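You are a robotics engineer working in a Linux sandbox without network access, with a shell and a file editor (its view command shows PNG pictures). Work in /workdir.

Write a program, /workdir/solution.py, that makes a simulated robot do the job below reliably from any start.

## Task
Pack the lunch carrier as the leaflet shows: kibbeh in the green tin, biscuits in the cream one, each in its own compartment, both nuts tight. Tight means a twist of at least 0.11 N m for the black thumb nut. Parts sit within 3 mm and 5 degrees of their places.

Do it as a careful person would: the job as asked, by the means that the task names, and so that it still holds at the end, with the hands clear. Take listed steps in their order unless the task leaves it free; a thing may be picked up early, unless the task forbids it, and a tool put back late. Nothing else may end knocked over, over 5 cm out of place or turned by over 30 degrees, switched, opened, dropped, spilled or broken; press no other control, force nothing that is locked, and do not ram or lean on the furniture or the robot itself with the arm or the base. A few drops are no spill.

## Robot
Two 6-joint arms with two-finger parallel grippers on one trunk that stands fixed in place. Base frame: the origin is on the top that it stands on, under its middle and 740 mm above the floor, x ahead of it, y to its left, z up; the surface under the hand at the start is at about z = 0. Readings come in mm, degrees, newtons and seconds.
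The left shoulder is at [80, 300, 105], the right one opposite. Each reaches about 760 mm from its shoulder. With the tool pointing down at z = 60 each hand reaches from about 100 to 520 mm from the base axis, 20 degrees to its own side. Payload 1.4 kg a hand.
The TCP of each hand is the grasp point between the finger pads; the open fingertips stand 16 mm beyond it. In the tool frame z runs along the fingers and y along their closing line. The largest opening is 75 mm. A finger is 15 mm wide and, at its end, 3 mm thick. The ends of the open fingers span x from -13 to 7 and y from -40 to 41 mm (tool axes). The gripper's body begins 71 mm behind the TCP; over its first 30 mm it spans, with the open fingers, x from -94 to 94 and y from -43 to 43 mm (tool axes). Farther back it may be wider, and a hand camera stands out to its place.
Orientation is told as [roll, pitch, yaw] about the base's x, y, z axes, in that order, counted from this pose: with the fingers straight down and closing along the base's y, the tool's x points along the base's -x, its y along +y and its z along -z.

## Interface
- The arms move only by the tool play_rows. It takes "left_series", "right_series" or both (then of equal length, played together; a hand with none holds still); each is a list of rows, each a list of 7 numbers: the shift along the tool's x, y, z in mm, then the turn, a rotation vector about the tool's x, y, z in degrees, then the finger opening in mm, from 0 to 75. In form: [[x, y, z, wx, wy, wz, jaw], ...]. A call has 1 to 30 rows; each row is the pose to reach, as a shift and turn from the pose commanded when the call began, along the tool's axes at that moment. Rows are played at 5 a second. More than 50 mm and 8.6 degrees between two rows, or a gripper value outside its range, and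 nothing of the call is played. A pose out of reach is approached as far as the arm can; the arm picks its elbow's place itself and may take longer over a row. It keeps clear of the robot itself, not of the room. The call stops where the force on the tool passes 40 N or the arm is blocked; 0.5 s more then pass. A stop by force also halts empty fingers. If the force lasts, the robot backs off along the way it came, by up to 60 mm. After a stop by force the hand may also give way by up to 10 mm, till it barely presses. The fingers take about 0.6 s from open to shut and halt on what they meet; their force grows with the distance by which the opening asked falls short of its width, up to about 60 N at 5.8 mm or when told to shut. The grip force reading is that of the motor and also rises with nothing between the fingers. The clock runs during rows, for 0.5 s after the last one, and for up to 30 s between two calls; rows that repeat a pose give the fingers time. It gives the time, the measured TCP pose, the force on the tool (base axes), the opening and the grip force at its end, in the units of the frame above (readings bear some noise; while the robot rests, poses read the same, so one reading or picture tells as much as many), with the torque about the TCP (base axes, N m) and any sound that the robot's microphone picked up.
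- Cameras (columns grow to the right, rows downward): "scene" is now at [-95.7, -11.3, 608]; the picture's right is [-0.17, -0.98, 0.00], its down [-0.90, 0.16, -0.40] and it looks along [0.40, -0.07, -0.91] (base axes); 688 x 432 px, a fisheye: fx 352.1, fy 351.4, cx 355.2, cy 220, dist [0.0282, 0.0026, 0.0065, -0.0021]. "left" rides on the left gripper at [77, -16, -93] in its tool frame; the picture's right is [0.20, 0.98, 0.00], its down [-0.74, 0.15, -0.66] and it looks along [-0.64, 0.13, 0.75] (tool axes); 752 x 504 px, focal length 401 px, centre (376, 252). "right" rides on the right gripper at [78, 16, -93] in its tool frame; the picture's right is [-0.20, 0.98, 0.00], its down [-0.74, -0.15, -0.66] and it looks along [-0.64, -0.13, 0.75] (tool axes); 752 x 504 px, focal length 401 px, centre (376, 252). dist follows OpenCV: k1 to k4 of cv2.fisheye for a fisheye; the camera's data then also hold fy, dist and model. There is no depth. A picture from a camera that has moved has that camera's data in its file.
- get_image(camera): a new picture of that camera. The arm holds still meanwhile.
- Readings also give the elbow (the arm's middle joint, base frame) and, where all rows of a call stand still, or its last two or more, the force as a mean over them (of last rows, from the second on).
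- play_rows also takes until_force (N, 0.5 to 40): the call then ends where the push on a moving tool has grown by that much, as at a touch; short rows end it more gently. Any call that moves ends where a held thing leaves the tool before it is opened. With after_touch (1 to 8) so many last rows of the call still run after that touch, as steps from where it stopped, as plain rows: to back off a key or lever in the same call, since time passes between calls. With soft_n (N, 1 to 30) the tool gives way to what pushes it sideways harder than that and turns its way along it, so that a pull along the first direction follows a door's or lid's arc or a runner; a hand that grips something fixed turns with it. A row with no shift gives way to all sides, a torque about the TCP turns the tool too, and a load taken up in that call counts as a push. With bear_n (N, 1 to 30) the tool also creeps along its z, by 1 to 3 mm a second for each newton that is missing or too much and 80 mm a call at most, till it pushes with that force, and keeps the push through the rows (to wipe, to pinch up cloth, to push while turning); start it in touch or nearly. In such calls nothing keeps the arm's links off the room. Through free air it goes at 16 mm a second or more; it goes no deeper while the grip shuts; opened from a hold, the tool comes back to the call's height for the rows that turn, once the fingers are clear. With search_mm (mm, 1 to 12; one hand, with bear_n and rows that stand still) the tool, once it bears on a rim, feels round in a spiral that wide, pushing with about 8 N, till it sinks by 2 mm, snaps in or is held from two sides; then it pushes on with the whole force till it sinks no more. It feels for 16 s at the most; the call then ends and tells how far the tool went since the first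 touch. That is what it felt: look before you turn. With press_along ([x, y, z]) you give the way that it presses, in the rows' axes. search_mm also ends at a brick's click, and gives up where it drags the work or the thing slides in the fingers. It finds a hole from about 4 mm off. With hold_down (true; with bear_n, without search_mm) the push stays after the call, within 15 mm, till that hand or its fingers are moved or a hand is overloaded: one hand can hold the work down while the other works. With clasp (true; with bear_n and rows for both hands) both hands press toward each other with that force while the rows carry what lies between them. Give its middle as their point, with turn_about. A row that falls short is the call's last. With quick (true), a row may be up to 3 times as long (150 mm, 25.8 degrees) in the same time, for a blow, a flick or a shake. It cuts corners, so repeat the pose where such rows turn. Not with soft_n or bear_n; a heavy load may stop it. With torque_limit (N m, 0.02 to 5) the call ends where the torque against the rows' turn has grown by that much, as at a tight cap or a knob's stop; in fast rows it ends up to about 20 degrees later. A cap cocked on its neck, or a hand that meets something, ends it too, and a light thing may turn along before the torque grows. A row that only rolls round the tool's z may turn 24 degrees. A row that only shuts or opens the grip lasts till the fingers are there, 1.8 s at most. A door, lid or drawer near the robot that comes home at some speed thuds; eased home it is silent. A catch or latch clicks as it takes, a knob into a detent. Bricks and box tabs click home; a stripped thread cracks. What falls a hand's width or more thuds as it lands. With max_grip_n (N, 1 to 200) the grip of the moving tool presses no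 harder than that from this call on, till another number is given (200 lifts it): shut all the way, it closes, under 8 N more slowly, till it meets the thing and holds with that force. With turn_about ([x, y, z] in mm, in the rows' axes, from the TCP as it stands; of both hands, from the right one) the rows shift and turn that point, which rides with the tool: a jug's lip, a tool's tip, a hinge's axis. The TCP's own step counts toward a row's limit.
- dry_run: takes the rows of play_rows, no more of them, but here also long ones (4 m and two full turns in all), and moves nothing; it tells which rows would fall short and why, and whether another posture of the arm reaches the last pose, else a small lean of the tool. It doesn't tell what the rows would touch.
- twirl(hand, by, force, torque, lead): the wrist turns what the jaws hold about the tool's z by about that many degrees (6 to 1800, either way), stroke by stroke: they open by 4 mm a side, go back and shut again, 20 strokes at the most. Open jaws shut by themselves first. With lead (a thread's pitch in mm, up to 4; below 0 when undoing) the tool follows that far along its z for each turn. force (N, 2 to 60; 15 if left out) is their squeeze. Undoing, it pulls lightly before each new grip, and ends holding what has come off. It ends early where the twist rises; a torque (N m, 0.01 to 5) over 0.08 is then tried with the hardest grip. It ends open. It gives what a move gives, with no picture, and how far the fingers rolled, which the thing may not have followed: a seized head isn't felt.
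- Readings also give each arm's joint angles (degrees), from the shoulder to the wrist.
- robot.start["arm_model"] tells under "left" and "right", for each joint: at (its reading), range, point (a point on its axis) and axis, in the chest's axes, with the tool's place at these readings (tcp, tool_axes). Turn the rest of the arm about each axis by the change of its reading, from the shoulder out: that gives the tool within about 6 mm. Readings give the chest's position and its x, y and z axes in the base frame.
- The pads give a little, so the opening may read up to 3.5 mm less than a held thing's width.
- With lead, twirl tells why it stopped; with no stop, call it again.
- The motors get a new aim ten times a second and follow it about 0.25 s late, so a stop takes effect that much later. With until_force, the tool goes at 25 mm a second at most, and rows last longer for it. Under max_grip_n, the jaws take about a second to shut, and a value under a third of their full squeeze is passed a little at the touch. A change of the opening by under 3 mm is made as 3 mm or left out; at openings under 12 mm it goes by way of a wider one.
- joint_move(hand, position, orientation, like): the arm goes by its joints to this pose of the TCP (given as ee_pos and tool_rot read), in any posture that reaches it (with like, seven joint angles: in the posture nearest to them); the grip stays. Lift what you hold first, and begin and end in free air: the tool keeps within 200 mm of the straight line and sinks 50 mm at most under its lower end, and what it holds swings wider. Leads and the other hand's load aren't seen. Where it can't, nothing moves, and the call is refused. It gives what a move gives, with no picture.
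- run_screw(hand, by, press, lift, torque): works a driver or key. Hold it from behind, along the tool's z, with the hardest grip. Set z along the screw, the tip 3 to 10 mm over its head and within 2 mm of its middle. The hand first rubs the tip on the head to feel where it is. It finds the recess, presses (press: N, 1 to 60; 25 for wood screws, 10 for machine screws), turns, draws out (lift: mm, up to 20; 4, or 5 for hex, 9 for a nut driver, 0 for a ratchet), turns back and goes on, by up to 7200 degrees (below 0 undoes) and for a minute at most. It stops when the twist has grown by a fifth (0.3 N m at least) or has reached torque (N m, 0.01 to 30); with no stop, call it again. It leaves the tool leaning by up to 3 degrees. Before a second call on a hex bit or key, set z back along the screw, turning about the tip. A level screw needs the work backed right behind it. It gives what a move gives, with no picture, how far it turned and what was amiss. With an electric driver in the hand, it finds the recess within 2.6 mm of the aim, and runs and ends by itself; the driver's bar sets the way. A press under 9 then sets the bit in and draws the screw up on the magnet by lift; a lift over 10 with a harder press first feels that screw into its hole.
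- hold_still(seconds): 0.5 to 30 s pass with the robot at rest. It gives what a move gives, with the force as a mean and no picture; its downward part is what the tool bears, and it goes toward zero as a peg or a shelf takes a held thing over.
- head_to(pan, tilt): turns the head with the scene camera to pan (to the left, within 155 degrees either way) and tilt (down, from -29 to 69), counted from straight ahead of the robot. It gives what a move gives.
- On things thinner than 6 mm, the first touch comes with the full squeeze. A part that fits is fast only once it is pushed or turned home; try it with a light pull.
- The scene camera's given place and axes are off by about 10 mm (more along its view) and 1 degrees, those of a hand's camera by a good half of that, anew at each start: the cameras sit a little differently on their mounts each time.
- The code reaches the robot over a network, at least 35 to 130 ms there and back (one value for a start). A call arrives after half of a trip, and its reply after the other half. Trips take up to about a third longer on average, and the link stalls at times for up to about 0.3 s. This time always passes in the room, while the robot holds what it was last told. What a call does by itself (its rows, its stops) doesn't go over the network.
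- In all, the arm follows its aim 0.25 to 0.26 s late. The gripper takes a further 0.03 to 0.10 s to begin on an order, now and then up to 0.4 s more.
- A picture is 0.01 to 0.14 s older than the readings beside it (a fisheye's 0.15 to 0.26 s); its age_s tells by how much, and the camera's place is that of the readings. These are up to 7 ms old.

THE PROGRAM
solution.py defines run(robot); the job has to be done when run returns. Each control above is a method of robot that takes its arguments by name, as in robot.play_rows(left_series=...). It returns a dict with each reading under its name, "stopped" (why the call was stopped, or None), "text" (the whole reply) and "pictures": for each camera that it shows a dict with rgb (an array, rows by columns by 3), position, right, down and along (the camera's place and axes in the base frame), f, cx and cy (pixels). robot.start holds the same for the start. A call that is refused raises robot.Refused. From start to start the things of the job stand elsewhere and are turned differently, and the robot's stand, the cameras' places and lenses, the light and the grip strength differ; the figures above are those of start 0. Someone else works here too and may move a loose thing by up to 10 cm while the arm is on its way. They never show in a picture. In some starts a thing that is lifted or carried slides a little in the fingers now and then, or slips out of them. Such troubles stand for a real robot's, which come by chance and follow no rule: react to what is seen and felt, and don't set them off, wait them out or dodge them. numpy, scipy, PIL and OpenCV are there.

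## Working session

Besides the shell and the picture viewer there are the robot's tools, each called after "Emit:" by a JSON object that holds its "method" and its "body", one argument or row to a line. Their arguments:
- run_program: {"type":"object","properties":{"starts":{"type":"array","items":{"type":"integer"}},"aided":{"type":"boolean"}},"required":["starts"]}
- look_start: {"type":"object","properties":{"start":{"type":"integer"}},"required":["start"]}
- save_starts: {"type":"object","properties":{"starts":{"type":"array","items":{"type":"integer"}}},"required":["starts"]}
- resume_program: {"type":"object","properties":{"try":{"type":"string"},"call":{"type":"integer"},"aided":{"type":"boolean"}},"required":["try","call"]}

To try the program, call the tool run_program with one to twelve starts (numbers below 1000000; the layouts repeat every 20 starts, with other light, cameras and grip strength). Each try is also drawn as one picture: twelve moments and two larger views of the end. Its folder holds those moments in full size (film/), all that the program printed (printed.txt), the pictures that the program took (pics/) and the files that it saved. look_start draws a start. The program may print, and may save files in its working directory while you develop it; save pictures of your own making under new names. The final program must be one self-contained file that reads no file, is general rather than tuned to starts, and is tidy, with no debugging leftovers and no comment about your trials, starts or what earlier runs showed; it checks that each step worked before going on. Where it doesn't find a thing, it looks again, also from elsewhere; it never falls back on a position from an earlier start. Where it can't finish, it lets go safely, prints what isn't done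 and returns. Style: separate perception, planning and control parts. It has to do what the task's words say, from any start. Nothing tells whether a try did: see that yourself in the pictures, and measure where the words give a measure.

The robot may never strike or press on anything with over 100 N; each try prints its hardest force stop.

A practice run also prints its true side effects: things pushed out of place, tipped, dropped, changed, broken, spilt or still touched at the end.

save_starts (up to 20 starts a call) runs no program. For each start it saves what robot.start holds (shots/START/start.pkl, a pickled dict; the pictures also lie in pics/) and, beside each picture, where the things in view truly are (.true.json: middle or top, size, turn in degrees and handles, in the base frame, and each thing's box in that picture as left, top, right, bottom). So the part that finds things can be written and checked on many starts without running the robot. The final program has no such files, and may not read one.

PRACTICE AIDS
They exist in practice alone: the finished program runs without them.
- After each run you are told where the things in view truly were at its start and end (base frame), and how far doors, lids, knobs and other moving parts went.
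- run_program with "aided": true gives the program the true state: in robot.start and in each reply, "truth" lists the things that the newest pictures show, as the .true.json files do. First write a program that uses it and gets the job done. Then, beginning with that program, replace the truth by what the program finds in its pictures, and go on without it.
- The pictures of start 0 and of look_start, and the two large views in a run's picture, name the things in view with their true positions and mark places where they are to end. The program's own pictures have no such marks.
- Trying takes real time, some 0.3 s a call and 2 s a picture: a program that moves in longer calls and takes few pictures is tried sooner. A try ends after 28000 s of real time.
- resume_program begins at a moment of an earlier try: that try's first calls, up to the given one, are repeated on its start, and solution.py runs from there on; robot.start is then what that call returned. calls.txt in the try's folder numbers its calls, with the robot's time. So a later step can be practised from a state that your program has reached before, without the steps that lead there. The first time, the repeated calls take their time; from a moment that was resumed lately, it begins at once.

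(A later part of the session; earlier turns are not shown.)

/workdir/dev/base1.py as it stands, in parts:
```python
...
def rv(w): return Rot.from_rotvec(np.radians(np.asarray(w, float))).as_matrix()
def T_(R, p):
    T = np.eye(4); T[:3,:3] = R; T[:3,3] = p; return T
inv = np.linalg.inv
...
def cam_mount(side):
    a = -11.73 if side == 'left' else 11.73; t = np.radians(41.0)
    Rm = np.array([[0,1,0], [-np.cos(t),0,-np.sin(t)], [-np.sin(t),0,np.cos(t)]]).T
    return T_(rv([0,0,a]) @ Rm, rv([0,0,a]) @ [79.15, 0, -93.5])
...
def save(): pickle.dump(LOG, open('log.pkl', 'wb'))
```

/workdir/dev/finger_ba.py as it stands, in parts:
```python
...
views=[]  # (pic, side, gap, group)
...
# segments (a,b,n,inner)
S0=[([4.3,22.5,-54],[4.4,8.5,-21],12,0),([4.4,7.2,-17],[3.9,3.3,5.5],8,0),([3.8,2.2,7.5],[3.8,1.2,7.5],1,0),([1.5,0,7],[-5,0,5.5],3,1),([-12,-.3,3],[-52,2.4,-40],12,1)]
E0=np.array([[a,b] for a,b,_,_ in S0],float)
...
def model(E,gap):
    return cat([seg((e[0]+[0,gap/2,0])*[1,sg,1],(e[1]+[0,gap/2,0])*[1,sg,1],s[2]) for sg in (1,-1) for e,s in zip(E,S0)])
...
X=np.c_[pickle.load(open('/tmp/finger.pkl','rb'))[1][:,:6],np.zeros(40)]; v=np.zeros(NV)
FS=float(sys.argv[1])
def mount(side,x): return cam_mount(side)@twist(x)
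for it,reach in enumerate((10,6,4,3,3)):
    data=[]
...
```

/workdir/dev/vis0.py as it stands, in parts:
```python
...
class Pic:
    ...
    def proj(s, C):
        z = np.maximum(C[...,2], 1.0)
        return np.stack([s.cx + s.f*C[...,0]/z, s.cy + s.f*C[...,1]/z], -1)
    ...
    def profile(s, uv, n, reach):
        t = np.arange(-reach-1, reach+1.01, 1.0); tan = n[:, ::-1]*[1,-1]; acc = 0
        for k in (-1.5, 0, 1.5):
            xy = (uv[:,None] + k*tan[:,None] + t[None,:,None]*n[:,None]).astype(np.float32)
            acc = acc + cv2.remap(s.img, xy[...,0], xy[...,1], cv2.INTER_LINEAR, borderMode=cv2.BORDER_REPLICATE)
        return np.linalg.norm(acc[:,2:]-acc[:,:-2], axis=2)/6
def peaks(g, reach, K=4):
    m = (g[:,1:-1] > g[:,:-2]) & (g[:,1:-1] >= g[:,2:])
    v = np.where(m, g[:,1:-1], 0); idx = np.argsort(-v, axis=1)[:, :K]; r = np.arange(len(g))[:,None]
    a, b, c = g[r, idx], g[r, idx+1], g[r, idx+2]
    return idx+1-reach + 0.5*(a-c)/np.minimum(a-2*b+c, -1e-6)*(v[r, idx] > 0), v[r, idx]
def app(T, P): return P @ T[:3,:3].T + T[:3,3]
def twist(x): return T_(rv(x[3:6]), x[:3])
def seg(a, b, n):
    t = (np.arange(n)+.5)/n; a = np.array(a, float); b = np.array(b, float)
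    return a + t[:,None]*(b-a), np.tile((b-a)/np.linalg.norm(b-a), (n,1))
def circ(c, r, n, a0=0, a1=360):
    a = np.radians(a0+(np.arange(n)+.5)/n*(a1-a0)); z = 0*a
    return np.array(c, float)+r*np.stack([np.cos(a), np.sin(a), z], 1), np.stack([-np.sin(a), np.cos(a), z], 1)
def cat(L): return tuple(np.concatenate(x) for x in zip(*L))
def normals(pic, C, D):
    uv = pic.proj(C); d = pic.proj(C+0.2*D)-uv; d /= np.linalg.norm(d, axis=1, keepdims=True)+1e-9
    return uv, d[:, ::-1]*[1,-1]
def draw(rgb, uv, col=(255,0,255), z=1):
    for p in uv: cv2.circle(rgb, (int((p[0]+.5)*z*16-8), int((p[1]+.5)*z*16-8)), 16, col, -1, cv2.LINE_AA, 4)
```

View /tmp/a.png

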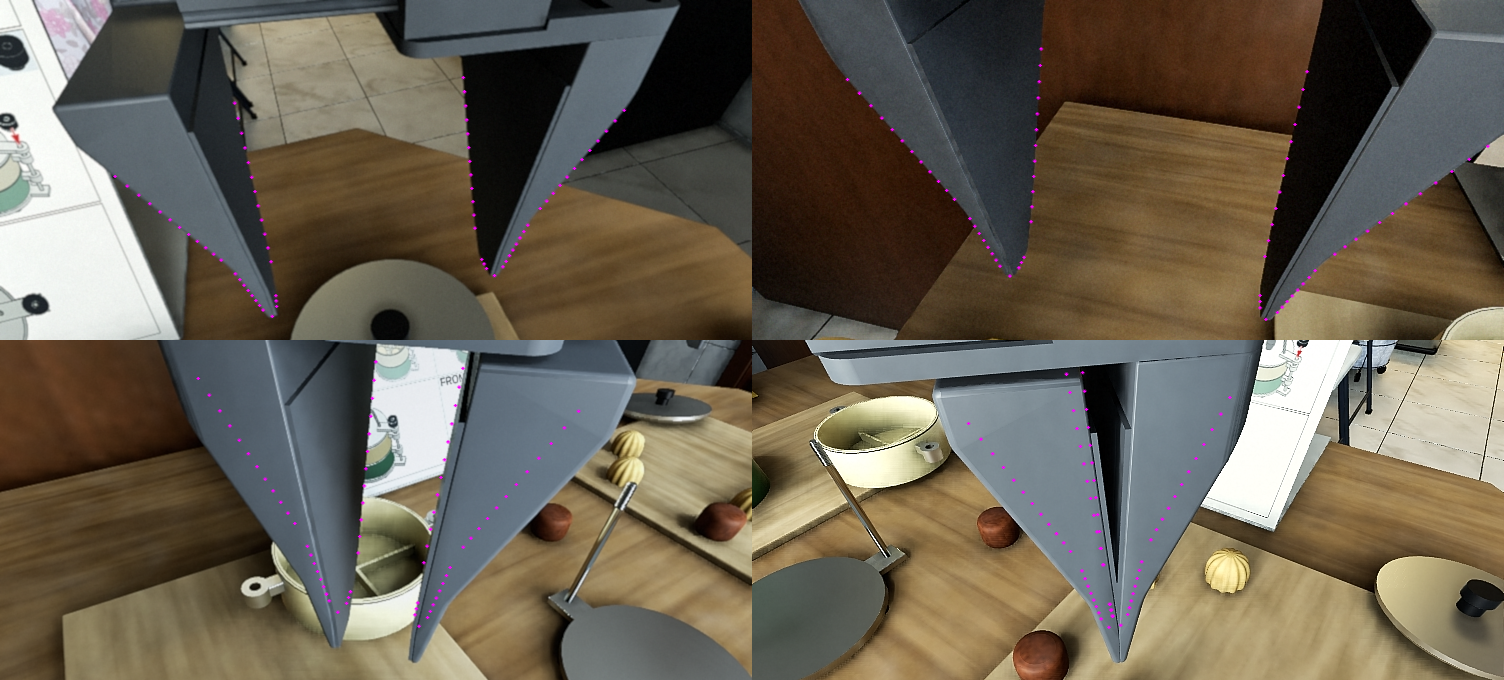

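```bash
cd /workdir; python3 - <<'EOF'
s=open('dev/finger_ba.py').read()
s=s.replace("S0=[([4.3,22.5,-54],[4.4,8.5,-21],12,0),([4.4,7.2,-17],[3.9,3.3,5.5],8,0),([3.8,2.2,7.5],[3.8,1.2,7.5],1,0),([1.5,0,7],[-5,0,5.5],3,1),([-12,-.3,3],[-52,2.4,-40],12,1)]",
"S0=[([3.9,22.4,-54],[3.9,8.5,-21],12,0),([3.7,7.4,-17],[3.6,3.4,5.5],8,0),([3.4,2.2,8.8],[3.4,1.2,8.8],1,0),([1.2,0,8.5],[-5.7,0.1,8.7],3,1),([-12.5,-.2,3.5],[-52,2.4,-40],12,1)]")
s=s.replace("FS=float","""X[:]=0
for pic,side,gap,g in views[:40]:
    gx=cv2.Sobel(pic.img,cv2.CV_32F,1,0)/8; gy=cv2.Sobel(pic.img,cv2.CV_32F,0,1)/8
    A=[cv2.GaussianBlur(x.sum(2),(0,0),2) for x in (gx*gx,gx*gy,gy*gy)]
    P,D=model(E0,gap); Mi=inv(cam_mount(side)); C=app(Mi,P); uv,n=normals(pic,C,D@Mi[:3,:3].T)
    G=np.stack(np.meshgrid(np.arange(-16,16.1,.8),np.arange(-16,16.1,.8),np.arange(-30,35.1,1.5),indexing='ij'),-1).reshape(-1,3).astype(np.float32)
    U=np.round(pic.proj(C[None].astype(np.float32)-G[:,None])).astype(int); u=np.clip(U[...,0],0,751); w=np.clip(U[...,1],0,503)
    e=np.sqrt(np.maximum(A[0][w,u]*n[:,0]**2+2*A[1][w,u]*n[:,0]*n[:,1]+A[2][w,u]*n[:,1]**2,0))
    t=np.sqrt(np.maximum(A[0][w,u]*n[:,1]**2-2*A[1][w,u]*n[:,0]*n[:,1]+A[2][w,u]*n[:,0]**2,0))
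    sc=(np.maximum(e-t,0)/(e+4)*(u==U[...,0])*(w==U[...,1])).mean(1); X[g,:3]=G[sc.argmax()]
    print(g,X[g,:3].round(1),sc.max().round(2),end='; ')
FS=float""")
s=s.replace("(10,6,4,3,3)","(10,6,4,4,3,3,3,3)")
open('dev/finger_ba.py','w').write(s)
EOF
time python3 dev/finger_ba.py 2; python3 dev/finger_ba.py 0.01 | tail -16
```

```text
0 [1.6 2.4 1.5] 0.63; 1 [ 0.  -4.  -7.5] 0.71; 2 [-3.2  1.6  4.5] 0.68; 3 [  2.4   4.8 -12. ] 0.66; 4 [  3.2   6.4 -13.5] 0.75; 5 [-2.4  3.2  3. ] 0.71; 6 [ 0.   8.8 10.5] 0.68; 7 [-3.2 10.4 10.5] 0.69; 8 [ 5.6 -0.8 -4.5] 0.66; 9 [-4.   4.  -4.5] 0.67; 10 [-0.8  5.6  6. ] 0.63; 11 [ 2.4 -1.6  1.5] 0.73; 12 [2.4 4.  0. ] 0.68; 13 [3.2 1.6 0. ] 0.72; 14 [1.6 3.2 7.5] 0.63; 15 [-3.2  6.4 -3. ] 0.65; 16 [ -8.   8. -12.] 0.65; 17 [ -4.8  -0.8 -12. ] 0.65; 18 [  1.6  13.6 -12. ] 0.72; 19 [ -3.2   0.8 -12. ] 0.67; 20 [1.6 2.4 1.5] 0.61; 21 [-5.6  4.8 -1.5] 0.65; 22 [2.4 3.2 1.5] 0.7; 23 [-1.6  2.4 -4.5] 0.69; 24 [ 4.  4. -3.] 0.6; 25 [-0.8  6.4  0. ] 0.71; 26 [-0.8  6.4  1.5] 0.65; 27 [ 1.6  1.6 -6. ] 0.65; 28 [0.8 8.8 3. ] 0.63; 29 [8.8 1.6 6. ] 0.7; 30 [ 4.  10.4  0. ] 0.64; 31 [-3.2  6.4 -1.5] 0.69; 32 [ 2.4  8.  -1.5] 0.67; 33 [-4.  4. -6.] 0.73; 34 [-0.8 10.4  6. ] 0.62; 35 [-9.6  8.8 -6. ] 0.67; 36 [-0.8  8.  -1.5] 0.63; 37 [6.4 4.  0. ] 0.66; 38 [-3.2  1.6 -3. ] 0.64; 39 [  3.2   3.2 -10.5] 0.69; 10 1203.0803367192698 [0.35, 0.37, 0.35, 0.2, 0.23]
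6 1570.7191844715194 [0.31, 0.32, 0.23, 0.13, 0.15]
4 1893.56246808867 [0.23, 0.26, 0.19, 0.11, 0.13]
4 1733.8726664835863 [0.2, 0.25, 0.19, 0.11, 0.13]
3 1774.759728118945 [0.17, 0.21, 0.18, 0.11, 0.13]
3 1767.7800213476673 [0.17, 0.21, 0.19, 0.11, 0.12]
3 1748.279182740923 [0.17, 0.21, 0.18, 0.11, 0.12]
3 1749.9052716048484 [0.17, 0.21, 0.18, 0.11, 0.12]
[[[5.66, 23.92, -53.36], [5.75, 9.99, -20.37]], [[5.51, 8.2, -16.85], [5.48, 4.1, 5.63]], [[5.35, 2.2, 13.1], [5.35, 1.2, 13.1]], [[1.33, 0.05, 13.02], [-5.57, 0.09, 13.03]], [[-13.62, -0.11, 4.52], [-52.97, 2.47, -39.11]]]
[[  2.3  -0.4   1.9   0.5  -0.2   0.    0.9]
 [ -0.5  -5.6  -6.9   1.1   0.    0.1   0.7]
 [  0.6   3.   14.3  -0.4  -0.   -0.3  -0.2]
 [ -4.1   6.1  13.5  -0.1   0.3   0.2  -0.1]
 [ -8.3   1.7  -1.2  -0.9   0.2  -0.3  -5.1]
 [ -6.3  -2.5 -13.    1.    0.5  -0.1   1.6]
 [  1.2  -0.9   1.7  -0.2   0.1  -0.6  -0.1]
 [ -5.3   0.7   0.3   0.4  -0.1   0.3   1. ]
 [ -2.1  -2.3  -2.1  -0.3  -0.3   0.1  -0.7]
 [  1.5  -0.2  -9.    0.2   0.6  -0.1  -0.4]]
[[ 3.68  3.21  6.71  0.45  0.38  0.33  1.19]
 [ 0.8   1.58  1.85 -0.15  0.14 -0.02 -0.15]
 [-0.65 -0.18 -1.85  0.14 -0.19  0.04  0.48]]
3 1717.0268519263163 [0.18, 0.21, 0.22, 0.12, 0.13]
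3 1723.1804195674151 [0.18, 0.21, 0.22, 0.12, 0.13]
[[[5.75, 23.89, -53.37], [5.83, 9.98, -20.37]], [[5.59, 8.22, -16.85], [5.53, 4.14, 5.64]], [[4.91, 2.2, 13.67], [4.91, 1.2, 13.67]], [[1.33, 0.09, 12.93], [-5.58, 0.12, 12.92]], [[-13.57, -0.06, 4.48], [-52.98, 2.53, -39.11]]]
[[  2.3  -0.6   2.8   0.4  -0.2   0.    0. ]
 [ -0.5  -5.8  -6.1   1.1   0.    0.1   0. ]
 [  0.5   3.1  13.9  -0.4  -0.   -0.3  -0. ]
 [ -4.1   6.1  13.2  -0.    0.3   0.2  -0. ]
 [ -6.9   3.6  -9.2  -0.3  -0.3  -0.1   0. ]
 [ -6.4  -2.9 -11.    0.8   0.5  -0.1   0. ]
 [  1.2  -0.8   1.3  -0.2   0.   -0.6  -0. ]
 [ -5.3   0.5   1.3   0.3  -0.2   0.3   0. ]
 [ -2.1  -2.   -3.3  -0.2  -0.3   0.1  -0. ]
 [  1.5  -0.   -9.7   0.2   0.5  -0.   -0. ]]
[[ 3.58  3.24  6.42  0.44  0.38  0.33  0.  ]
 [ 0.9   1.68  1.37 -0.12  0.11 -0.01 -0.  ]
 [-0.67 -0.26 -1.42  0.12 -0.19  0.03  0.  ]]
real	0m49.411s
user	1m3.315s
sys	0m4.027s
```

View /tmp/a.png

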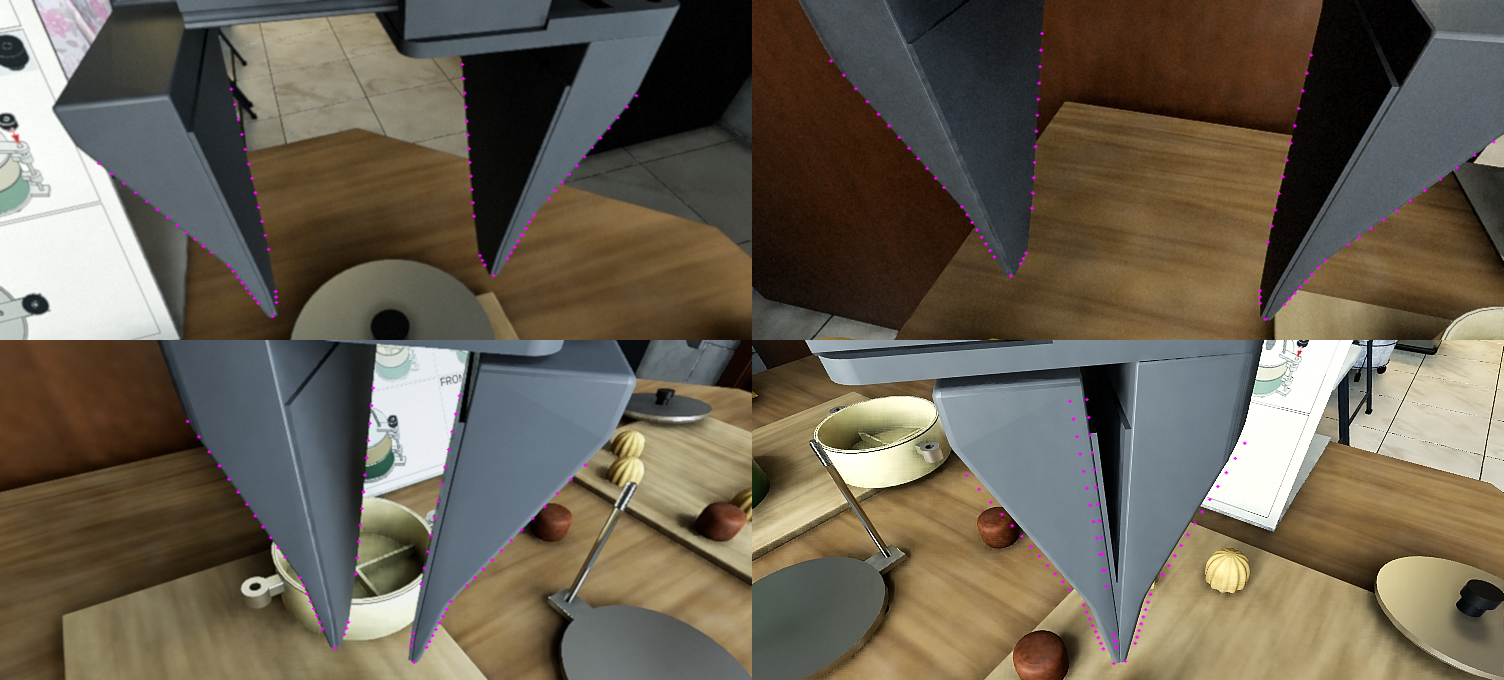

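```bash
cd /workdir; cat > dev/finger_ba.py <<'EOF'
import sys; sys.path.insert(0,'/workdir/dev')
from vis0 import *
from scipy.optimize import least_squares
from PIL import Image
np.set_printoptions(suppress=True,linewidth=170)
views=[]  # (pic, side, gap, group)
for s in range(20):
    st=pickle.load(open(f'/workdir/shots/{s}/start.pkl','rb'))
    for k,side in enumerate(('left','right')): views.append((Pic(st['pictures'][side]['rgb'],None),side,75.,2*s+k))
for run,s in (('004',0),('005',3),('005',8),('005',10),('005',19)):
    L=pickle.load(open(f'/workdir/runs/{run}_start{s}/log.pkl','rb'))
    for i in range(8): views.append((Pic(L[i]['pic']['rgb'],None),L[i]['side'],L[i]['gap'],2*s+i//4))
    for i in (8,9,12): views.append((Pic(L[i]['pic']['rgb'],None),L[i]['side'],L[i]['gap'],2*s+(L[i]['side']=='right')))
del L
S0=[([3.9,20.4,-54],[3.9,7.0,-21],12,0),([3.7,5.9,-17],[3.6,2.4,5.5],8,0),([3.4,1.7,8.8],[3.4,0.7,8.8],1,0),([1.2,-.5,8.5],[-5.7,-.4,8.7],3,1),([-12.5,-.7,3.5],[-52,1.4,-40],12,1)]
E0=np.array([[a,b] for a,b,_,_ in S0],float)
B=np.array([np.linalg.svd((b-a)[None])[2][1:] for a,b in E0]); NV=len(S0)*4
def ends(v): return E0+np.einsum('sek,skj->sej',v.reshape(-1,2,2),B)
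def model(E,gap):
    return cat([seg((e[0]+[0,gap/2,0])*[1,sg,1],(e[1]+[0,gap/2,0])*[1,sg,1],s[2]) for sg in (1,-1) for e,s in zip(E,S0)])
def valid(gap,eye):
    return np.array([not(s[3] and (sg*eye[1]>gap/2-8 or gap<30)) for sg in (1,-1) for s in S0 for _ in range(s[2])])
sid=np.array([k for sg in (1,-1) for k,s in enumerate(S0) for _ in range(s[2])])
X=np.zeros((40,7)); v=np.zeros(NV)
def mount(side,x): return cam_mount(side)@twist(x)
def coarse(g,E,blur):
    G=np.stack(np.meshgrid(np.arange(-16,16.1,1),np.arange(-16,16.1,1),np.arange(-30,35.1,2),indexing='ij'),-1).reshape(-1,3).astype(np.float32); sc=0
    for pic,side,gap,gg in views:
        if gg!=g: continue
        pic.f=401.1
        gx=cv2.Sobel(pic.img,cv2.CV_32F,1,0)/8; gy=cv2.Sobel(pic.img,cv2.CV_32F,0,1)/8
        A=[cv2.GaussianBlur(x.sum(2),(0,0),blur) for x in (gx*gx,gx*gy,gy*gy)]
        P,D=model(E,gap); ok=valid(gap,cam_mount(side)[:3,3]); P,D=P[ok],D[ok]; Mi=inv(cam_mount(side)); C=app(Mi,P); uv,n=normals(pic,C,D@Mi[:3,:3].T); n=n.astype(np.float32)
        U=np.round(pic.proj(C[None].astype(np.float32)-G[:,None])).astype(int); u=np.clip(U[...,0],0,751); w=np.clip(U[...,1],0,503)
        a,b,c=A[0][w,u],A[1][w,u],A[2][w,u]; e=np.maximum(a*n[:,0]**2+2*b*n[:,0]*n[:,1]+c*n[:,1]**2,0); t=np.sqrt(np.maximum(a+c-e,0)); e=np.sqrt(e)
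        sc=sc+(np.maximum(e-t,0)/(e+4)*(u==U[...,0])*(w==U[...,1])).mean(1)
    X[g]=0; X[g,:3]=G[sc.argmax()]
def ba(groups,reaches,FS):
  global v,X
  vs=[w for w in views if w[3] in groups]
  for reach in reaches:
    data=[]
    for pic,side,gap,g in vs:
        pic.f=401.1*(1+X[g,6]/100)
        M=mount(side,X[g]); Mi=inv(M); P,D=model(ends(v),gap); uv,n=normals(pic,app(Mi,P),D@Mi[:3,:3].T)
        o,w=peaks(pic.profile(uv,n,reach),reach); k=np.argmax(w*np.exp(-.5*(o/reach)**2),1); r=np.arange(len(k))
        ok=valid(gap,M[:3,3])&(w[r,k]>3)&(uv[:,1]<495)&(uv[:,0]>8)&(uv[:,0]<744)
        data.append((uv+n*o[r,k][:,None],n,ok))
    def res(x,raw=False):
        Xx=x[NV:].reshape(40,7); out=[]; E=ends(x[:NV]); P0=model(E,0)[0]; sg=np.repeat([1,-1],len(P0)//2)
        for (pic,side,gap,g),(t,n,ok) in zip(vs,data):
            pic.f=401.1*(1+Xx[g,6]/100); P=P0.copy(); P[:,1]+=sg*gap/2
            out.append((((pic.proj(app(inv(mount(side,Xx[g])),P))-t)*n).sum(1))[ok])
        out=np.concatenate(out)
        if raw: return out
        out=np.sign(out)*np.sqrt(np.log1p((out/(reach/5))**2))
        return np.concatenate([out,(Xx/[3.5,3.5,7,.4,.4,.4,FS]).ravel(),x[:NV]/10])
    gid=np.concatenate([np.full(d[2].sum(),w[3]) for w,d in zip(vs,data)]+[np.repeat(np.arange(40),7),np.full(NV,-1)])
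    def jac(x):
        r0=res(x); J=np.zeros((len(r0),len(x)))
        for k in range(NV): y=x.copy(); y[k]+=1e-4; J[:,k]=(res(y)-r0)/1e-4
        for k in range(7):
            y=x.copy(); y[NV+k::7]+=1e-4; d=(res(y)-r0)/1e-4; m=gid>=0; J[np.where(m)[0],NV+gid[m]*7+k]=d[m]
        return J
    s=least_squares(res,np.r_[v,X.ravel()],jac,max_nfev=12,x_scale='jac'); v=s.x[:NV]; X=s.x[NV:].reshape(40,7)
    rr=res(s.x,True); ss=np.concatenate([sid[d[2]] for d in data]); gp=np.concatenate([np.full(d[2].sum(),w[2]) for w,d in zip(vs,data)])
  print(reach,round(s.cost),[round(float(np.median(abs(rr[ss==k]))),2) for k in range(len(S0))],'closed',np.median(abs(rr[gp<22])).round(2),(gp<22).sum())
  print(np.round(ends(v),2).tolist())
multi=[0,1,6,7,16,17,20,21,38,39]
for g in multi: coarse(g,E0,3)
ba(multi,(16,12,8,6,4,3),0.01)
for g in range(40): coarse(g,ends(v),2)
ba(range(40),(8,6,4,4,3,3),0.01)
print(np.round(X,1)[multi]); print(np.round([X.std(0),X[::2].mean(0),X[1::2].mean(0)],2))
pickle.dump((ends(v),X),open('/workdir/dev/finger.pkl','wb'))
S=[]
for pic,side,gap,g in [views[i] for i in (3,14,53,58)]:
    pic.f=401.1*(1+X[g,6]/100); im=pic.rgb.copy(); draw(im,pic.proj(app(inv(mount(side,X[g])),model(ends(v),gap)[0]))); S.append(im[::-1,::-1][:340])
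Image.fromarray(np.vstack([np.hstack(S[i:i+2]) for i in (0,2)])).save('/tmp/a.png')
ba(range(40),(3,3),2); print(np.round(X[multi,6],1))
EOF
time python3 dev/finger_ba.py
```

```text
3 987 [0.29, 0.3, 0.18, 0.13, 0.17] closed 0.6 568
[[[5.15, 23.52, -52.73], [5.22, 9.66, -19.92]], [[5.03, 8.01, -16.67], [4.94, 3.97, 5.75]], [[4.35, 1.7, 13.39], [4.35, 0.7, 13.39]], [[1.33, -0.0, 12.77], [-5.57, 0.03, 12.84]], [[-13.84, -0.16, 4.74], [-52.93, 2.33, -39.11]]]
3 1060 [0.19, 0.24, 0.32, 0.12, 0.14] closed 0.3 469
[[[5.73, 23.85, -52.6], [5.87, 9.97, -19.79]], [[5.68, 8.27, -16.62], [5.53, 4.21, 5.79]], [[4.67, 1.7, 14.47], [4.67, 0.7, 14.47]], [[1.35, 0.05, 13.48], [-5.55, 0.11, 13.51]], [[-13.86, -0.04, 4.76], [-53.29, 2.56, -38.77]]]
[[  2.3  -1.1   3.3   0.4  -0.2   0.    0. ]
 [ -0.5  -6.3  -5.7   1.    0.    0.1   0. ]
 [  0.6   2.7  14.4  -0.4  -0.   -0.3  -0. ]
 [ -4.1   5.7  13.7  -0.1   0.3   0.2  -0. ]
 [ -6.9   3.1  -8.8  -0.3  -0.3  -0.1   0. ]
 [ -6.3  -3.4 -10.6   0.8   0.5  -0.1   0. ]
 [  1.3  -1.2   1.8  -0.2   0.   -0.6   0. ]
 [ -5.3   0.    1.7   0.2  -0.1   0.3   0. ]
 [ -2.   -2.4  -2.8  -0.2  -0.3   0.1  -0. ]
 [  1.5  -0.5  -9.2   0.2   0.6  -0.   -0. ]]
[[ 3.59  3.24  6.42  0.41  0.33  0.33  0.  ]
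 [ 0.96  1.25  1.83 -0.12  0.08 -0.    0.  ]
 [-0.82 -0.7  -0.97  0.1  -0.13  0.01  0.  ]]
3 1080 [0.18, 0.25, 0.29, 0.11, 0.13] closed 0.27 462
[[[5.59, 23.95, -52.56], [5.71, 10.06, -19.76]], [[5.54, 8.31, -16.62], [5.3, 4.27, 5.8]], [[4.41, 1.7, 14.72], [4.41, 0.7, 14.72]], [[1.36, 0.09, 13.82], [-5.54, 0.11, 13.82]], [[-14.1, -0.04, 4.98], [-53.43, 2.53, -38.64]]]
[ 0.8  0.7  0.2 -0.1  1.   1.2  0.1  1.  -0.7 -0.4]
real	1m24.365s
user	2m6.108s
sys	0m2.874s
```

View /tmp/a.png

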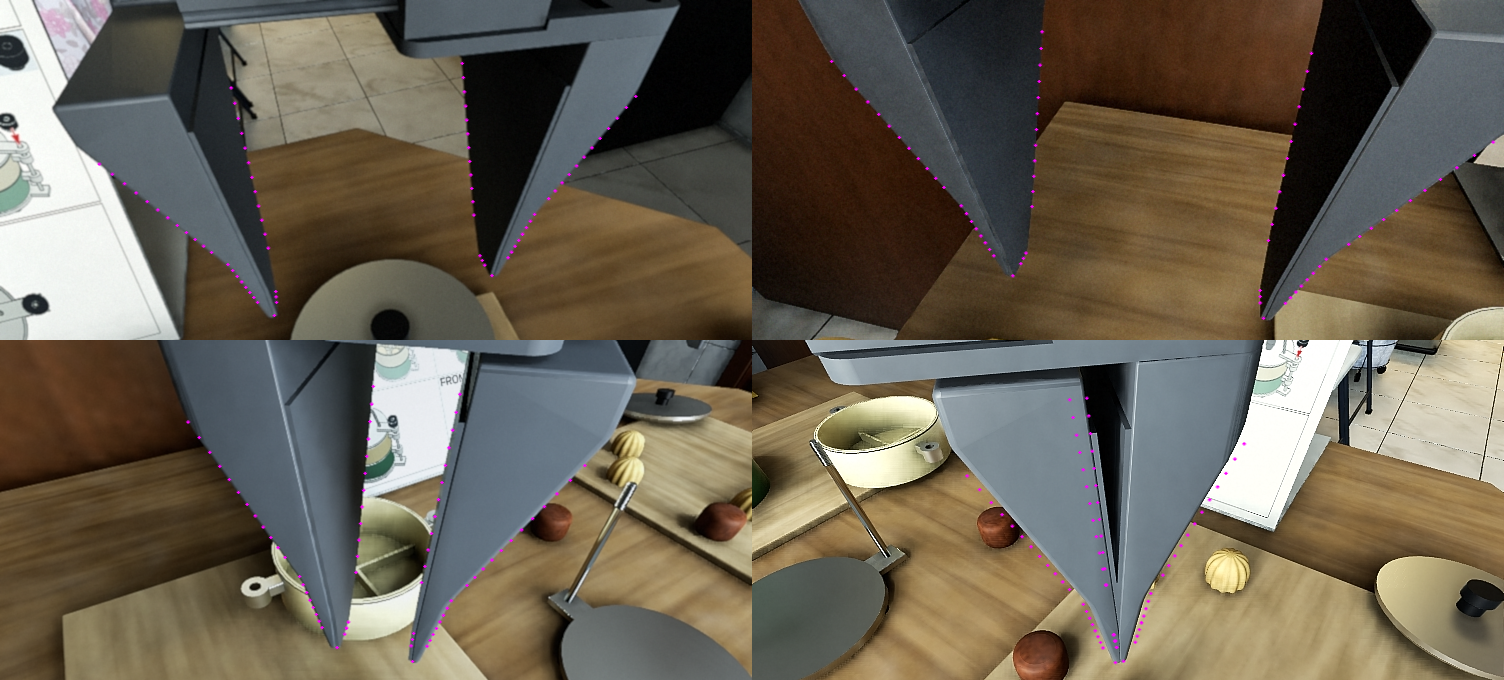

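```bash
cd /workdir; python3 - <<'EOF'
s=open('dev/finger_ba.py').read()
s=s.replace("del L\n","del L\nviews=[w for w in views if w[2]>10]\n")
a=s.index("multi=["); b=s.index("print(np.round(X,1)[multi])")
s=s[:a]+"""multi=[0,1,6,7,16,17,20,21,38,39]
E0,X=pickle.load(open('/workdir/dev/finger.pkl','rb'))
ba(range(40),(4,3,3,3,3),0.01)
"""+s[b:s.index("S=[]\nfor pic")].replace("finger.pkl","finger3.pkl")
open('dev/finger_ba2.py','w').write(s)
EOF
python3 dev/finger_ba2.py
cat > dev/dims.py <<'EOF'
import sys; sys.path.insert(0,'/workdir/dev')
from vis0 import *
from scipy.optimize import least_squares
from PIL import Image
np.set_printoptions(suppress=True,linewidth=170)
EF,XF=pickle.load(open('/workdir/dev/finger3.pkl','rb'))
def finger_mask(pic,M,gap):
    m=np.zeros((504,752),np.uint8)
    V=np.array([[6,0,15],[6,4,15],[-7,0,15],[-7,3,15],[-14,0,5],[6,9,-18],[-54,0,-40],[-54,14,-40],[6,0,-18]]); V2=np.array([[6,0,-18],[6,9,-18],[6,25,-53],[6,0,-80],[6,25,-80],[-70,0,-70],[-54,0,-40],[-54,14,-40]])
    for sg in (1,-1):
        for W in (V,V2): cv2.fillConvexPoly(m,cv2.convexHull(pic.proj(app(inv(M),(W+[0,gap/2,0])*[1,sg,1])).astype(np.int32)),1)
    return cv2.dilate(m,np.ones((7,7)))
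def cross_z(P,eye,z): t=(z-P[:,2])/(eye[2]-P[:,2]); return P+t[:,None]*(eye-P)
def hid(P,eye,c,r,z0,z1):
    d=eye-P; t=np.linspace(0,1,40)[None,1:]*np.clip((z1-P[:,2])/d[:,2],0,1)[:,None]
    Q=P[:,None]+t[...,None]*d[:,None]
    return ((np.hypot(Q[...,0]-c[0],Q[...,1]-c[1])<r-.3)&(Q[...,2]>z0)&(Q[...,2]<z1-.05)).any(1)
def rod(a,b,r,eye,n):
    P,D=seg(a,b,n); s=np.cross(D,eye-P); s/=np.linalg.norm(s,axis=1,keepdims=True)
    return cat([(P+r*s,D),(P-r*s,D)])
def tin(d,eye):
    az=np.degrees(np.arctan2(eye[1],eye[0])); out=[]
    def add(pd,vis=None,k=0): out.append((*pd,np.ones(len(pd[0]),bool) if vis is None else vis))
    add(circ([0,0,d['zr']],d['ro'],30,az+75,az+285)); add(circ([0,0,40],d['ri'],20,az-80,az+80))
    pd=circ([0,0,0],60,12,az-55,az+55); add(pd,np.full(12,np.hypot(*eye[:2])>110))
    for sg in (1,-1):
        for r,n in ((d['re'],20),(d['rh'],10)):
            pd=circ([sg*d['a'],0,d['ze']],r,n); add(pd,~hid(pd[0],eye,[0,0],61,0,40)&((pd[0][:,0]*sg>71.5)))
        e=np.degrees(np.arctan2(eye[1],eye[0]-sg*78)); pd=circ([sg*d['a'],0,d['zb']],d['re'],8,e-70,e+70); add(pd,~hid(pd[0],eye,[0,0],61,0,40)&((pd[0][:,0]*sg>72)))
        for s2 in (1,-1):
            for pd in (seg([sg*5,s2*d['wd'],d['zd']],[sg*54,s2*d['wd'],d['zd']],6),seg([s2*d['wd'],sg*5,d['zd']],[s2*d['wd'],sg*54,d['zd']],6)):
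                add(pd,np.hypot(*cross_z(pd[0],eye,40)[:,:2].T)<55)
    return cat(out)
def frame(d,eye):
    out=[]
    def add(pd,vis=None): out.append((*pd,np.ones(len(pd[0]),bool) if vis is None else vis))
    pd=circ([0,0,d['zp']],63,60); add(pd,abs(pd[0][:,1])>13)
    for sg in (1,-1):
        add(rod([sg*d['a'],0,16],[sg*d['a'],0,106],d['rp'],eye,12))
        e=np.degrees(np.arctan2(eye[1],eye[0]-sg*78)); add(circ([sg*d['a'],0,112],d['rt'],3,e+150,e+210))
        add(seg([sg*88,-8,d['zp']],[sg*88,8,d['zp']],4))
        for s2 in (1,-1): add(seg([sg*65,s2*d['wt'],d['zp']],[sg*86,s2*d['wt'],d['zp']],4))
    return cat(out)
def handle(d,eye):
    out=[]
    def add(pd,vis=None): out.append((*pd,np.ones(len(pd[0]),bool) if vis is None else vis))
    add(rod([-20,0,d['zg']],[20,0,d['zg']],d['rg'],eye,10))
    for sg in (1,-1):
        add(circ([sg*78,0,d['zt']],11,16,90-90*sg-110,90-90*sg+110)); add(circ([sg*78,0,d['zt']],d['rh'],10))
        add(rod([sg*d['xw'],0,10],[sg*d['xw'],0,36],d['rw'],eye,5))
        add(seg([sg*d['xi'],-7,d['zt']],[sg*d['xi'],7,d['zt']],4))
        for s2 in (1,-1): add(seg([sg*42,s2*d['w'],d['zt']],[sg*68,s2*d['w'],d['zt']],5))
    return cat(out)
def lid(d,eye):
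    out=[]; az=np.degrees(np.arctan2(eye[1],eye[0]))
    def add(pd,vis=None): out.append((*pd,np.ones(len(pd[0]),bool) if vis is None else vis))
    add(circ([0,0,d['zt']],60,60)); add(circ([0,0,28],d['rk'],12,az+100,az+260)); add(rod([0,0,21],[0,0,27],d['rk'],eye,2))
    add(circ([0,0,d['zb']],60,16,az-50,az+50))
    return cat(out)
M=dict(tin=(tin,dict(zr=39.5,ro=60,ri=57,a=78,re=9,rh=4,ze=33,zb=21,wd=1,zd=14),'enamel tin',20,dict(ro=.01,re=.01,a=.5)),
 frame=(frame,dict(zp=8,a=78,rp=3,rt=2.3,wt=10),'lunch carrier frame',56,{}),
 handle=(handle,dict(zg=47,rg=7,zt=5,rh=3.7,xw=40,rw=2.5,xi=35,w=9),'carrying handle',27,{}),
 lid=(lid,dict(zt=7,rk=10,zb=3),'carrier lid',14,{}))
kind=sys.argv[1]; fn,d0,tname,hz,fix=M[kind]; keys=list(d0); V=[]
for run,s in (('004',0),('005',3),('005',8),('005',10),('005',19)):
    L=pickle.load(open(f'/workdir/runs/{run}_start{s}/log.pkl','rb')); tr=json.load(open(f'/workdir/shots/{s}/pics/000_scene.true.json'))['things']
    for i,l in enumerate(L):
        if {'green':'tin','cream':'tin'}.get(l['tag'],l['tag'])!=kind: continue
        Mt=cam_mount(l['side'])@twist(XF[2*s+(l['side']=='right')]); pic=Pic(l['pic']['rgb'],l['T']@Mt); pic.mask=finger_mask(pic,Mt,l['gap'])
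        ts=[t for t in tr if t['name']==tname]; t=min(ts,key=lambda t:np.linalg.norm(np.array(t['centre'][:2])-app(pic.T,np.array([0,-45,190.]))[:2]))
        O=T_(rv([0,0,t['yaw']]),np.array(t['centre'])-[0,0,hz]); pic.O=O; pic.C=inv(pic.T)@O; pic.l=l; pic.Mt=Mt; pic.s=s; pic.i=i; V.append(pic)
def pts(pic,C,d,eye=None):
    P,D,vis=fn(d,inv(C)[:3,3] if eye is None else eye); return P,D,vis
def clear(pic,uv):
    u=np.round(uv).astype(int); ok=(u[...,0]>2)&(u[...,0]<749)&(u[...,1]>2)&(u[...,1]<501)
    return ok&(pic.mask[np.clip(u[...,1],0,503),np.clip(u[...,0],0,751)]==0)
for pic in V:
    gx=cv2.Sobel(pic.img,cv2.CV_32F,1,0)/8; gy=cv2.Sobel(pic.img,cv2.CV_32F,0,1)/8
    A=[cv2.GaussianBlur(x.sum(2),(0,0),2.5) for x in (gx*gx,gx*gy,gy*gy)]; best=(-1,)
    G=np.stack(np.meshgrid(np.arange(-24,24.1,1.5),np.arange(-24,24.1,1.5),np.arange(-12,12.1,4),indexing='ij'),-1).reshape(-1,3)
    for yaw in (-5,-2.5,0,2.5,5):
        C=pic.C@twist([0,0,0,0,0,yaw]); P,D,vis=pts(pic,C,d0); P,D=P[vis],D[vis]; uv,n=normals(pic,app(C,P),D@C[:3,:3].T)
        U=pic.proj(app(C,P[None]+G[:,None])); ok=clear(pic,U); u=np.clip(U[...,0].round().astype(int),0,751); w=np.clip(U[...,1].round().astype(int),0,503)
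        a,b,c=A[0][w,u],A[1][w,u],A[2][w,u]; e=np.maximum(a*n[:,0]**2+2*b*n[:,0]*n[:,1]+c*n[:,1]**2,0); t=np.sqrt(np.maximum(a+c-e,0)); e=np.sqrt(e)
        sc=((np.maximum(e-t,0)/(e+3)-.15)*ok).mean(1)
        if sc.max()>best[0]: best=(sc.max(),C@twist([*G[sc.argmax()],0,0,0]))
    pic.C=best[1]
dv=np.array([d0[k] for k in keys],float); dv0=dv.copy(); ds=np.array([fix.get(k,3) for k in keys])
for reach in (10,8,6,5,4,3,3,2,2):
    H=np.diag(1/ds**2); g=(dv0-dv)/ds**2; rec=[]
    for pic in V:
        eye=inv(pic.C)[:3,3]; P,D,vis=pts(pic,pic.C,dict(zip(keys,dv))); uv,n=normals(pic,app(pic.C,P),D@pic.C[:3,:3].T)
        o,w=peaks(pic.profile(uv,n,reach+1),reach+1); k=np.argmax(w*np.exp(-.5*(o/reach*1.5)**2),1); r=np.arange(len(k)); o=o[r,k]; ok=vis&clear(pic,uv)&(w[r,k]>2)
        J=np.array([((pic.proj(app(pic.C@twist(e*1e-3),P))-uv)*n).sum(1)/1e-3 for e in np.eye(6)]).T
        Jd=np.array([((pic.proj(app(pic.C,fn(dict(zip(keys,dv+e*1e-3)),eye)[0]))-uv)*n).sum(1)/1e-3 for e in np.eye(len(dv))]).T
        x=np.zeros(6); P0=np.diag(1/np.array([10,10,10,3,3,3.])**2)
        for _ in range(6):
            W=ok/(1+((o-J@x)/(reach/4))**2); Hx=J.T@(J*W[:,None])+P0; x=np.linalg.solve(Hx,J.T@(W*o))
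        Bm=J.T@(Jd*W[:,None]); H+=Jd.T@(Jd*W[:,None])-Bm.T@np.linalg.solve(Hx,Bm); g+=Jd.T@(W*(o-J@x)); rec.append((x,Hx,Bm)); pic.q=(W.sum()/max(1,(vis&clear(pic,uv)).sum()),ok.sum()); pic.sd=np.sqrt(np.diag(inv(Hx)))
    dd=np.linalg.solve(H,g)*(reach<=6); dv+=dd
    for pic,(x,Hx,Bm) in zip(V,rec): pic.C=pic.C@twist(x-np.linalg.solve(Hx,Bm@dd))
print(dict(zip(keys,np.round(dv,2).tolist())))
S=[]; out=[]
for pic in V:
    Tt=pic.O@inv(pic.C)@inv(pic.Mt); T=pic.l['T']
    out.append(dict(s=pic.s,side=pic.l['side'],q=pic.l['q'],T=T,Tt=Tt,sd=pic.sd,qual=pic.q,O=pic.O,C=pic.C,Mt=pic.Mt,kind=kind))
    if len(sys.argv)>2: print(pic.s,pic.i,pic.l['side'][0],np.round(pic.l['q']).astype(int),'dp',np.round(Tt[:3,3]-T[:3,3],1),'dR',np.round(np.degrees(Rot.from_matrix(Tt[:3,:3]@T[:3,:3].T).as_rotvec()),1),np.round(pic.q,2))
    im=pic.rgb.copy(); P,D,vis=pts(pic,pic.C,dict(zip(keys,dv))); uv=pic.proj(app(pic.C,P)); draw(im,uv[vis&clear(pic,uv)]); S.append(im[::-1,::-1][170:])
pickle.dump(out,open(f'/tmp/poses_{kind}.pkl','wb'))
S=S[::max(1,len(S)//6)][:6]
Image.fromarray(np.vstack([np.hstack(S[i:i+2]) for i in (0,2,4)])).save(f'/tmp/{kind}.png')
EOF
python3 dev/dims.py tin v
```

```text
3 983 [0.18, 0.23, 0.31, 0.12, 0.14] closed 0.19 329
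[[[5.72, 23.89, -52.58], [5.84, 10.03, -19.77]], [[5.63, 8.32, -16.61], [5.45, 4.27, 5.8]], [[4.42, 1.7, 14.77], [4.42, 0.7, 14.77]], [[1.36, 0.1, 13.74], [-5.55, 0.14, 13.77]], [[-14.0, -0.02, 4.9], [-53.37, 2.56, -38.7]]]
[[  2.3  -1.1   3.4   0.4  -0.2   0.    0. ]
 [ -0.5  -6.3  -5.6   1.1   0.    0.1   0. ]
 [  0.6   2.6  14.5  -0.4  -0.   -0.3  -0. ]
 [ -4.1   5.6  13.8  -0.1   0.3   0.2  -0. ]
 [ -6.9   3.   -8.7  -0.3  -0.3  -0.1   0. ]
 [ -6.3  -3.5 -10.5   0.8   0.5  -0.1   0. ]
 [  1.2  -1.3   1.9  -0.2   0.   -0.6  -0. ]
 [ -5.4  -0.    1.9   0.3  -0.1   0.3   0. ]
 [ -2.1  -2.5  -2.7  -0.2  -0.3   0.1  -0. ]
 [  1.4  -0.6  -9.1   0.2   0.6  -0.   -0. ]]
[[ 3.6   3.23  6.43  0.42  0.34  0.32  0.  ]
 [ 0.92  1.17  1.97 -0.12  0.09 -0.02  0.  ]
 [-0.79 -0.75 -0.84  0.12 -0.14  0.03  0.  ]]
{'zr': 40.28, 'ro': 60.0, 'ri': 56.9, 'a': 78.18, 're': 8.99, 'rh': 3.97, 'ze': 34.08, 'zb': 22.09, 'wd': 1.5, 'zd': 13.51}
0 14 l [ -4 -10 115  75  90  25] dp [ 0.  -2.8 -0.1] dR [-1.6 -2.   3.7] [  0.78 156.  ]
0 15 l [ -7  -6 120  66  90  23] dp [ 1.3 -2.1 -0.2] dR [-1.5 -2.   4. ] [  0.78 142.  ]
0 16 l [  7 -13 117  76  90 -53] dp [-7.7 -2.6 -0.8] dR [-0.5 -2.3  5.4] [  0.54 115.  ]
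0 17 l [  2 -17 120  76 100  82] dp [ 1.9 -1.4 -0.4] dR [-1.9 -2.1  3.8] [  0.71 138.  ]
0 18 l [ 0 29 69 82 90  0] dp [-0.7 -2.2 -1.1] dR [-1.8 -1.2  4.2] [  0.75 155.  ]
0 19 l [ 0 21 88 61 90  0] dp [-0.8 -1.8 -0.2] dR [-2.6 -1.   3.7] [  0.8 145. ]
0 20 l [  2 -14 127  38  91   1] dp [ 1.6 -4.9  0.5] dR [-2.3 -0.7  3.9] [  0.42 117.  ]
0 21 l [ 2 18 85 71 98 51] dp [ 1.5 -0.2 -0.3] dR [-2.4 -1.7  4. ] [  0.83 130.  ]
3 12 l [ 17 -19 123  76  90   0] dp [-3.6 -4.3 -1.6] dR [-1.7 -1.6  1.5] [  0.76 146.  ]
3 13 l [ 28 -23 125  77  90 -59] dp [ -0.6 -10.3   2.2] dR [2.1 2.2 2.3] [  0.39 103.  ]
3 14 l [  7 -22 125  77  90  60] dp [ 2.3 -6.   2.5] dR [-0.3  0.5  4.5] [ 0.38 98.  ]
3 15 l [ 17 -43 136  70  90   7] dp [-3.  -4.1  1.1] dR [-2.3 -1.6  1.1] [  0.72 156.  ]
8 12 l [-14  -8 114  73  90   1] dp [-1.9  1.2 -1.1] dR [ 0.9 -1.5  3.1] [  0.78 141.  ]
8 13 l [ -6 -12 118  74  90 -61] dp [-3.6  2.5 -0.8] dR [ 1.  -1.8  3.1] [  0.74 138.  ]
8 14 l [-23 -11 118  74  90  62] dp [ 0.1  2.6 -0.9] dR [ 0.8 -1.2  2.6] [  0.72 118.  ]
8 15 l [-14 -34 133  61  90   1] dp [-1.5  1.4 -0.2] dR [-0.2 -1.5  3.3] [  0.79 146.  ]
8 16 l [-10  26  75  79  90   0] dp [-0.8  0.1 -1.3] dR [ 1.2 -1.1  3.2] [  0.74 151.  ]
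8 17 l [ -5  21  83  77  90 -64] dp [-3.   2.4 -0.5] dR [ 1.  -1.3  3. ] [  0.73 151.  ]
8 18 l [-15  21  82  77  90  65] dp [ 0.8  0.4 -2.3] dR [ 1.5 -1.2  2.7] [  0.7 116. ]
8 19 l [-10   1 108  51  90   1] dp [-1.4  0.7 -0.1] dR [-0.  -1.4  3.4] [  0.75 151.  ]
10 12 l [-13  -4 111  73  90   0] dp [-1.2  2.9 -1.2] dR [-0.3 -3.7 -0.6] [  0.8 153. ]
10 13 l [ -5  -9 115  73  90 -62] dp [-0.3  0.4 -0.2] dR [-0.5 -3.9 -0.7] [  0.8 137. ]
10 14 l [-21  -8 115  73  90  62] dp [-1.4  3.2  1.2] dR [-0.1 -3.8 -0.9] [  0.79 118.  ]
10 15 l [-12 -30 131  59  90   1] dp [1.5 7.  5.3] dR [-1.4 -2.3 -4. ] [  0.41 140.  ]
10 16 l [-7 30 70 80 90  0] dp [-1.   2.1 -1.7] dR [-0.3 -3.3 -0.5] [  0.85 154.  ]
10 17 l [ -3  24  78  78  90 -65] dp [-0.1  1.6 -1. ] dR [-0.8 -3.5 -0.6] [  0.81 134.  ]
10 18 l [-12  25  76  78  90  65] dp [-1.5  1.2  0.6] dR [-0.2 -3.7 -0.9] [  0.85 118.  ]
10 19 l [ -8   4 105  51  90   0] dp [-1.   1.5  3.2] dR [-0.1 -3.3 -0.9] [  0.87 159.  ]
19 12 l [ -2 -12 118  74  90   1] dp [-1.1  0.6 -1.5] dR [ 1.1  1.  -3.4] [  0.77 127.  ]
19 13 l [  6 -16 121  75  90 -60] dp [ 2.6  0.4 -0.5] dR [ 1.7  0.9 -3.4] [  0.82 119.  ]
19 14 l [-12 -16 120  75  90  61] dp [-2.2 -3.6  0.4] dR [ 1.1  2.8 -3.3] [  0.55 128.  ]
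19 15 l [ -2 -38 134  64  90   3] dp [-1.3  1.  -4.1] dR [ 2.2  1.2 -2.6] [  0.82 131.  ]
19 16 l [-1 36 60 80 90  1] dp [-1.1  0.8 -2. ] dR [ 1.3  1.1 -3.2] [  0.88 130.  ]
19 17 l [  2  38  57  85  90 -65] dp [ 2.7 -1.2 -1.1] dR [ 1.3  0.8 -3.2] [  0.81 148.  ]
19 18 l [-6 40 55 87 90 66] dp [-3.1 -3.7 -3. ] dR [ 0.6  1.2 -3.5] [  0.86 152.  ]
19 19 l [-1 16 92 53 90  1] dp [-1.5  0.2 -3.8] dR [ 2.1  1.3 -2.6] [  0.83 157.  ]
```

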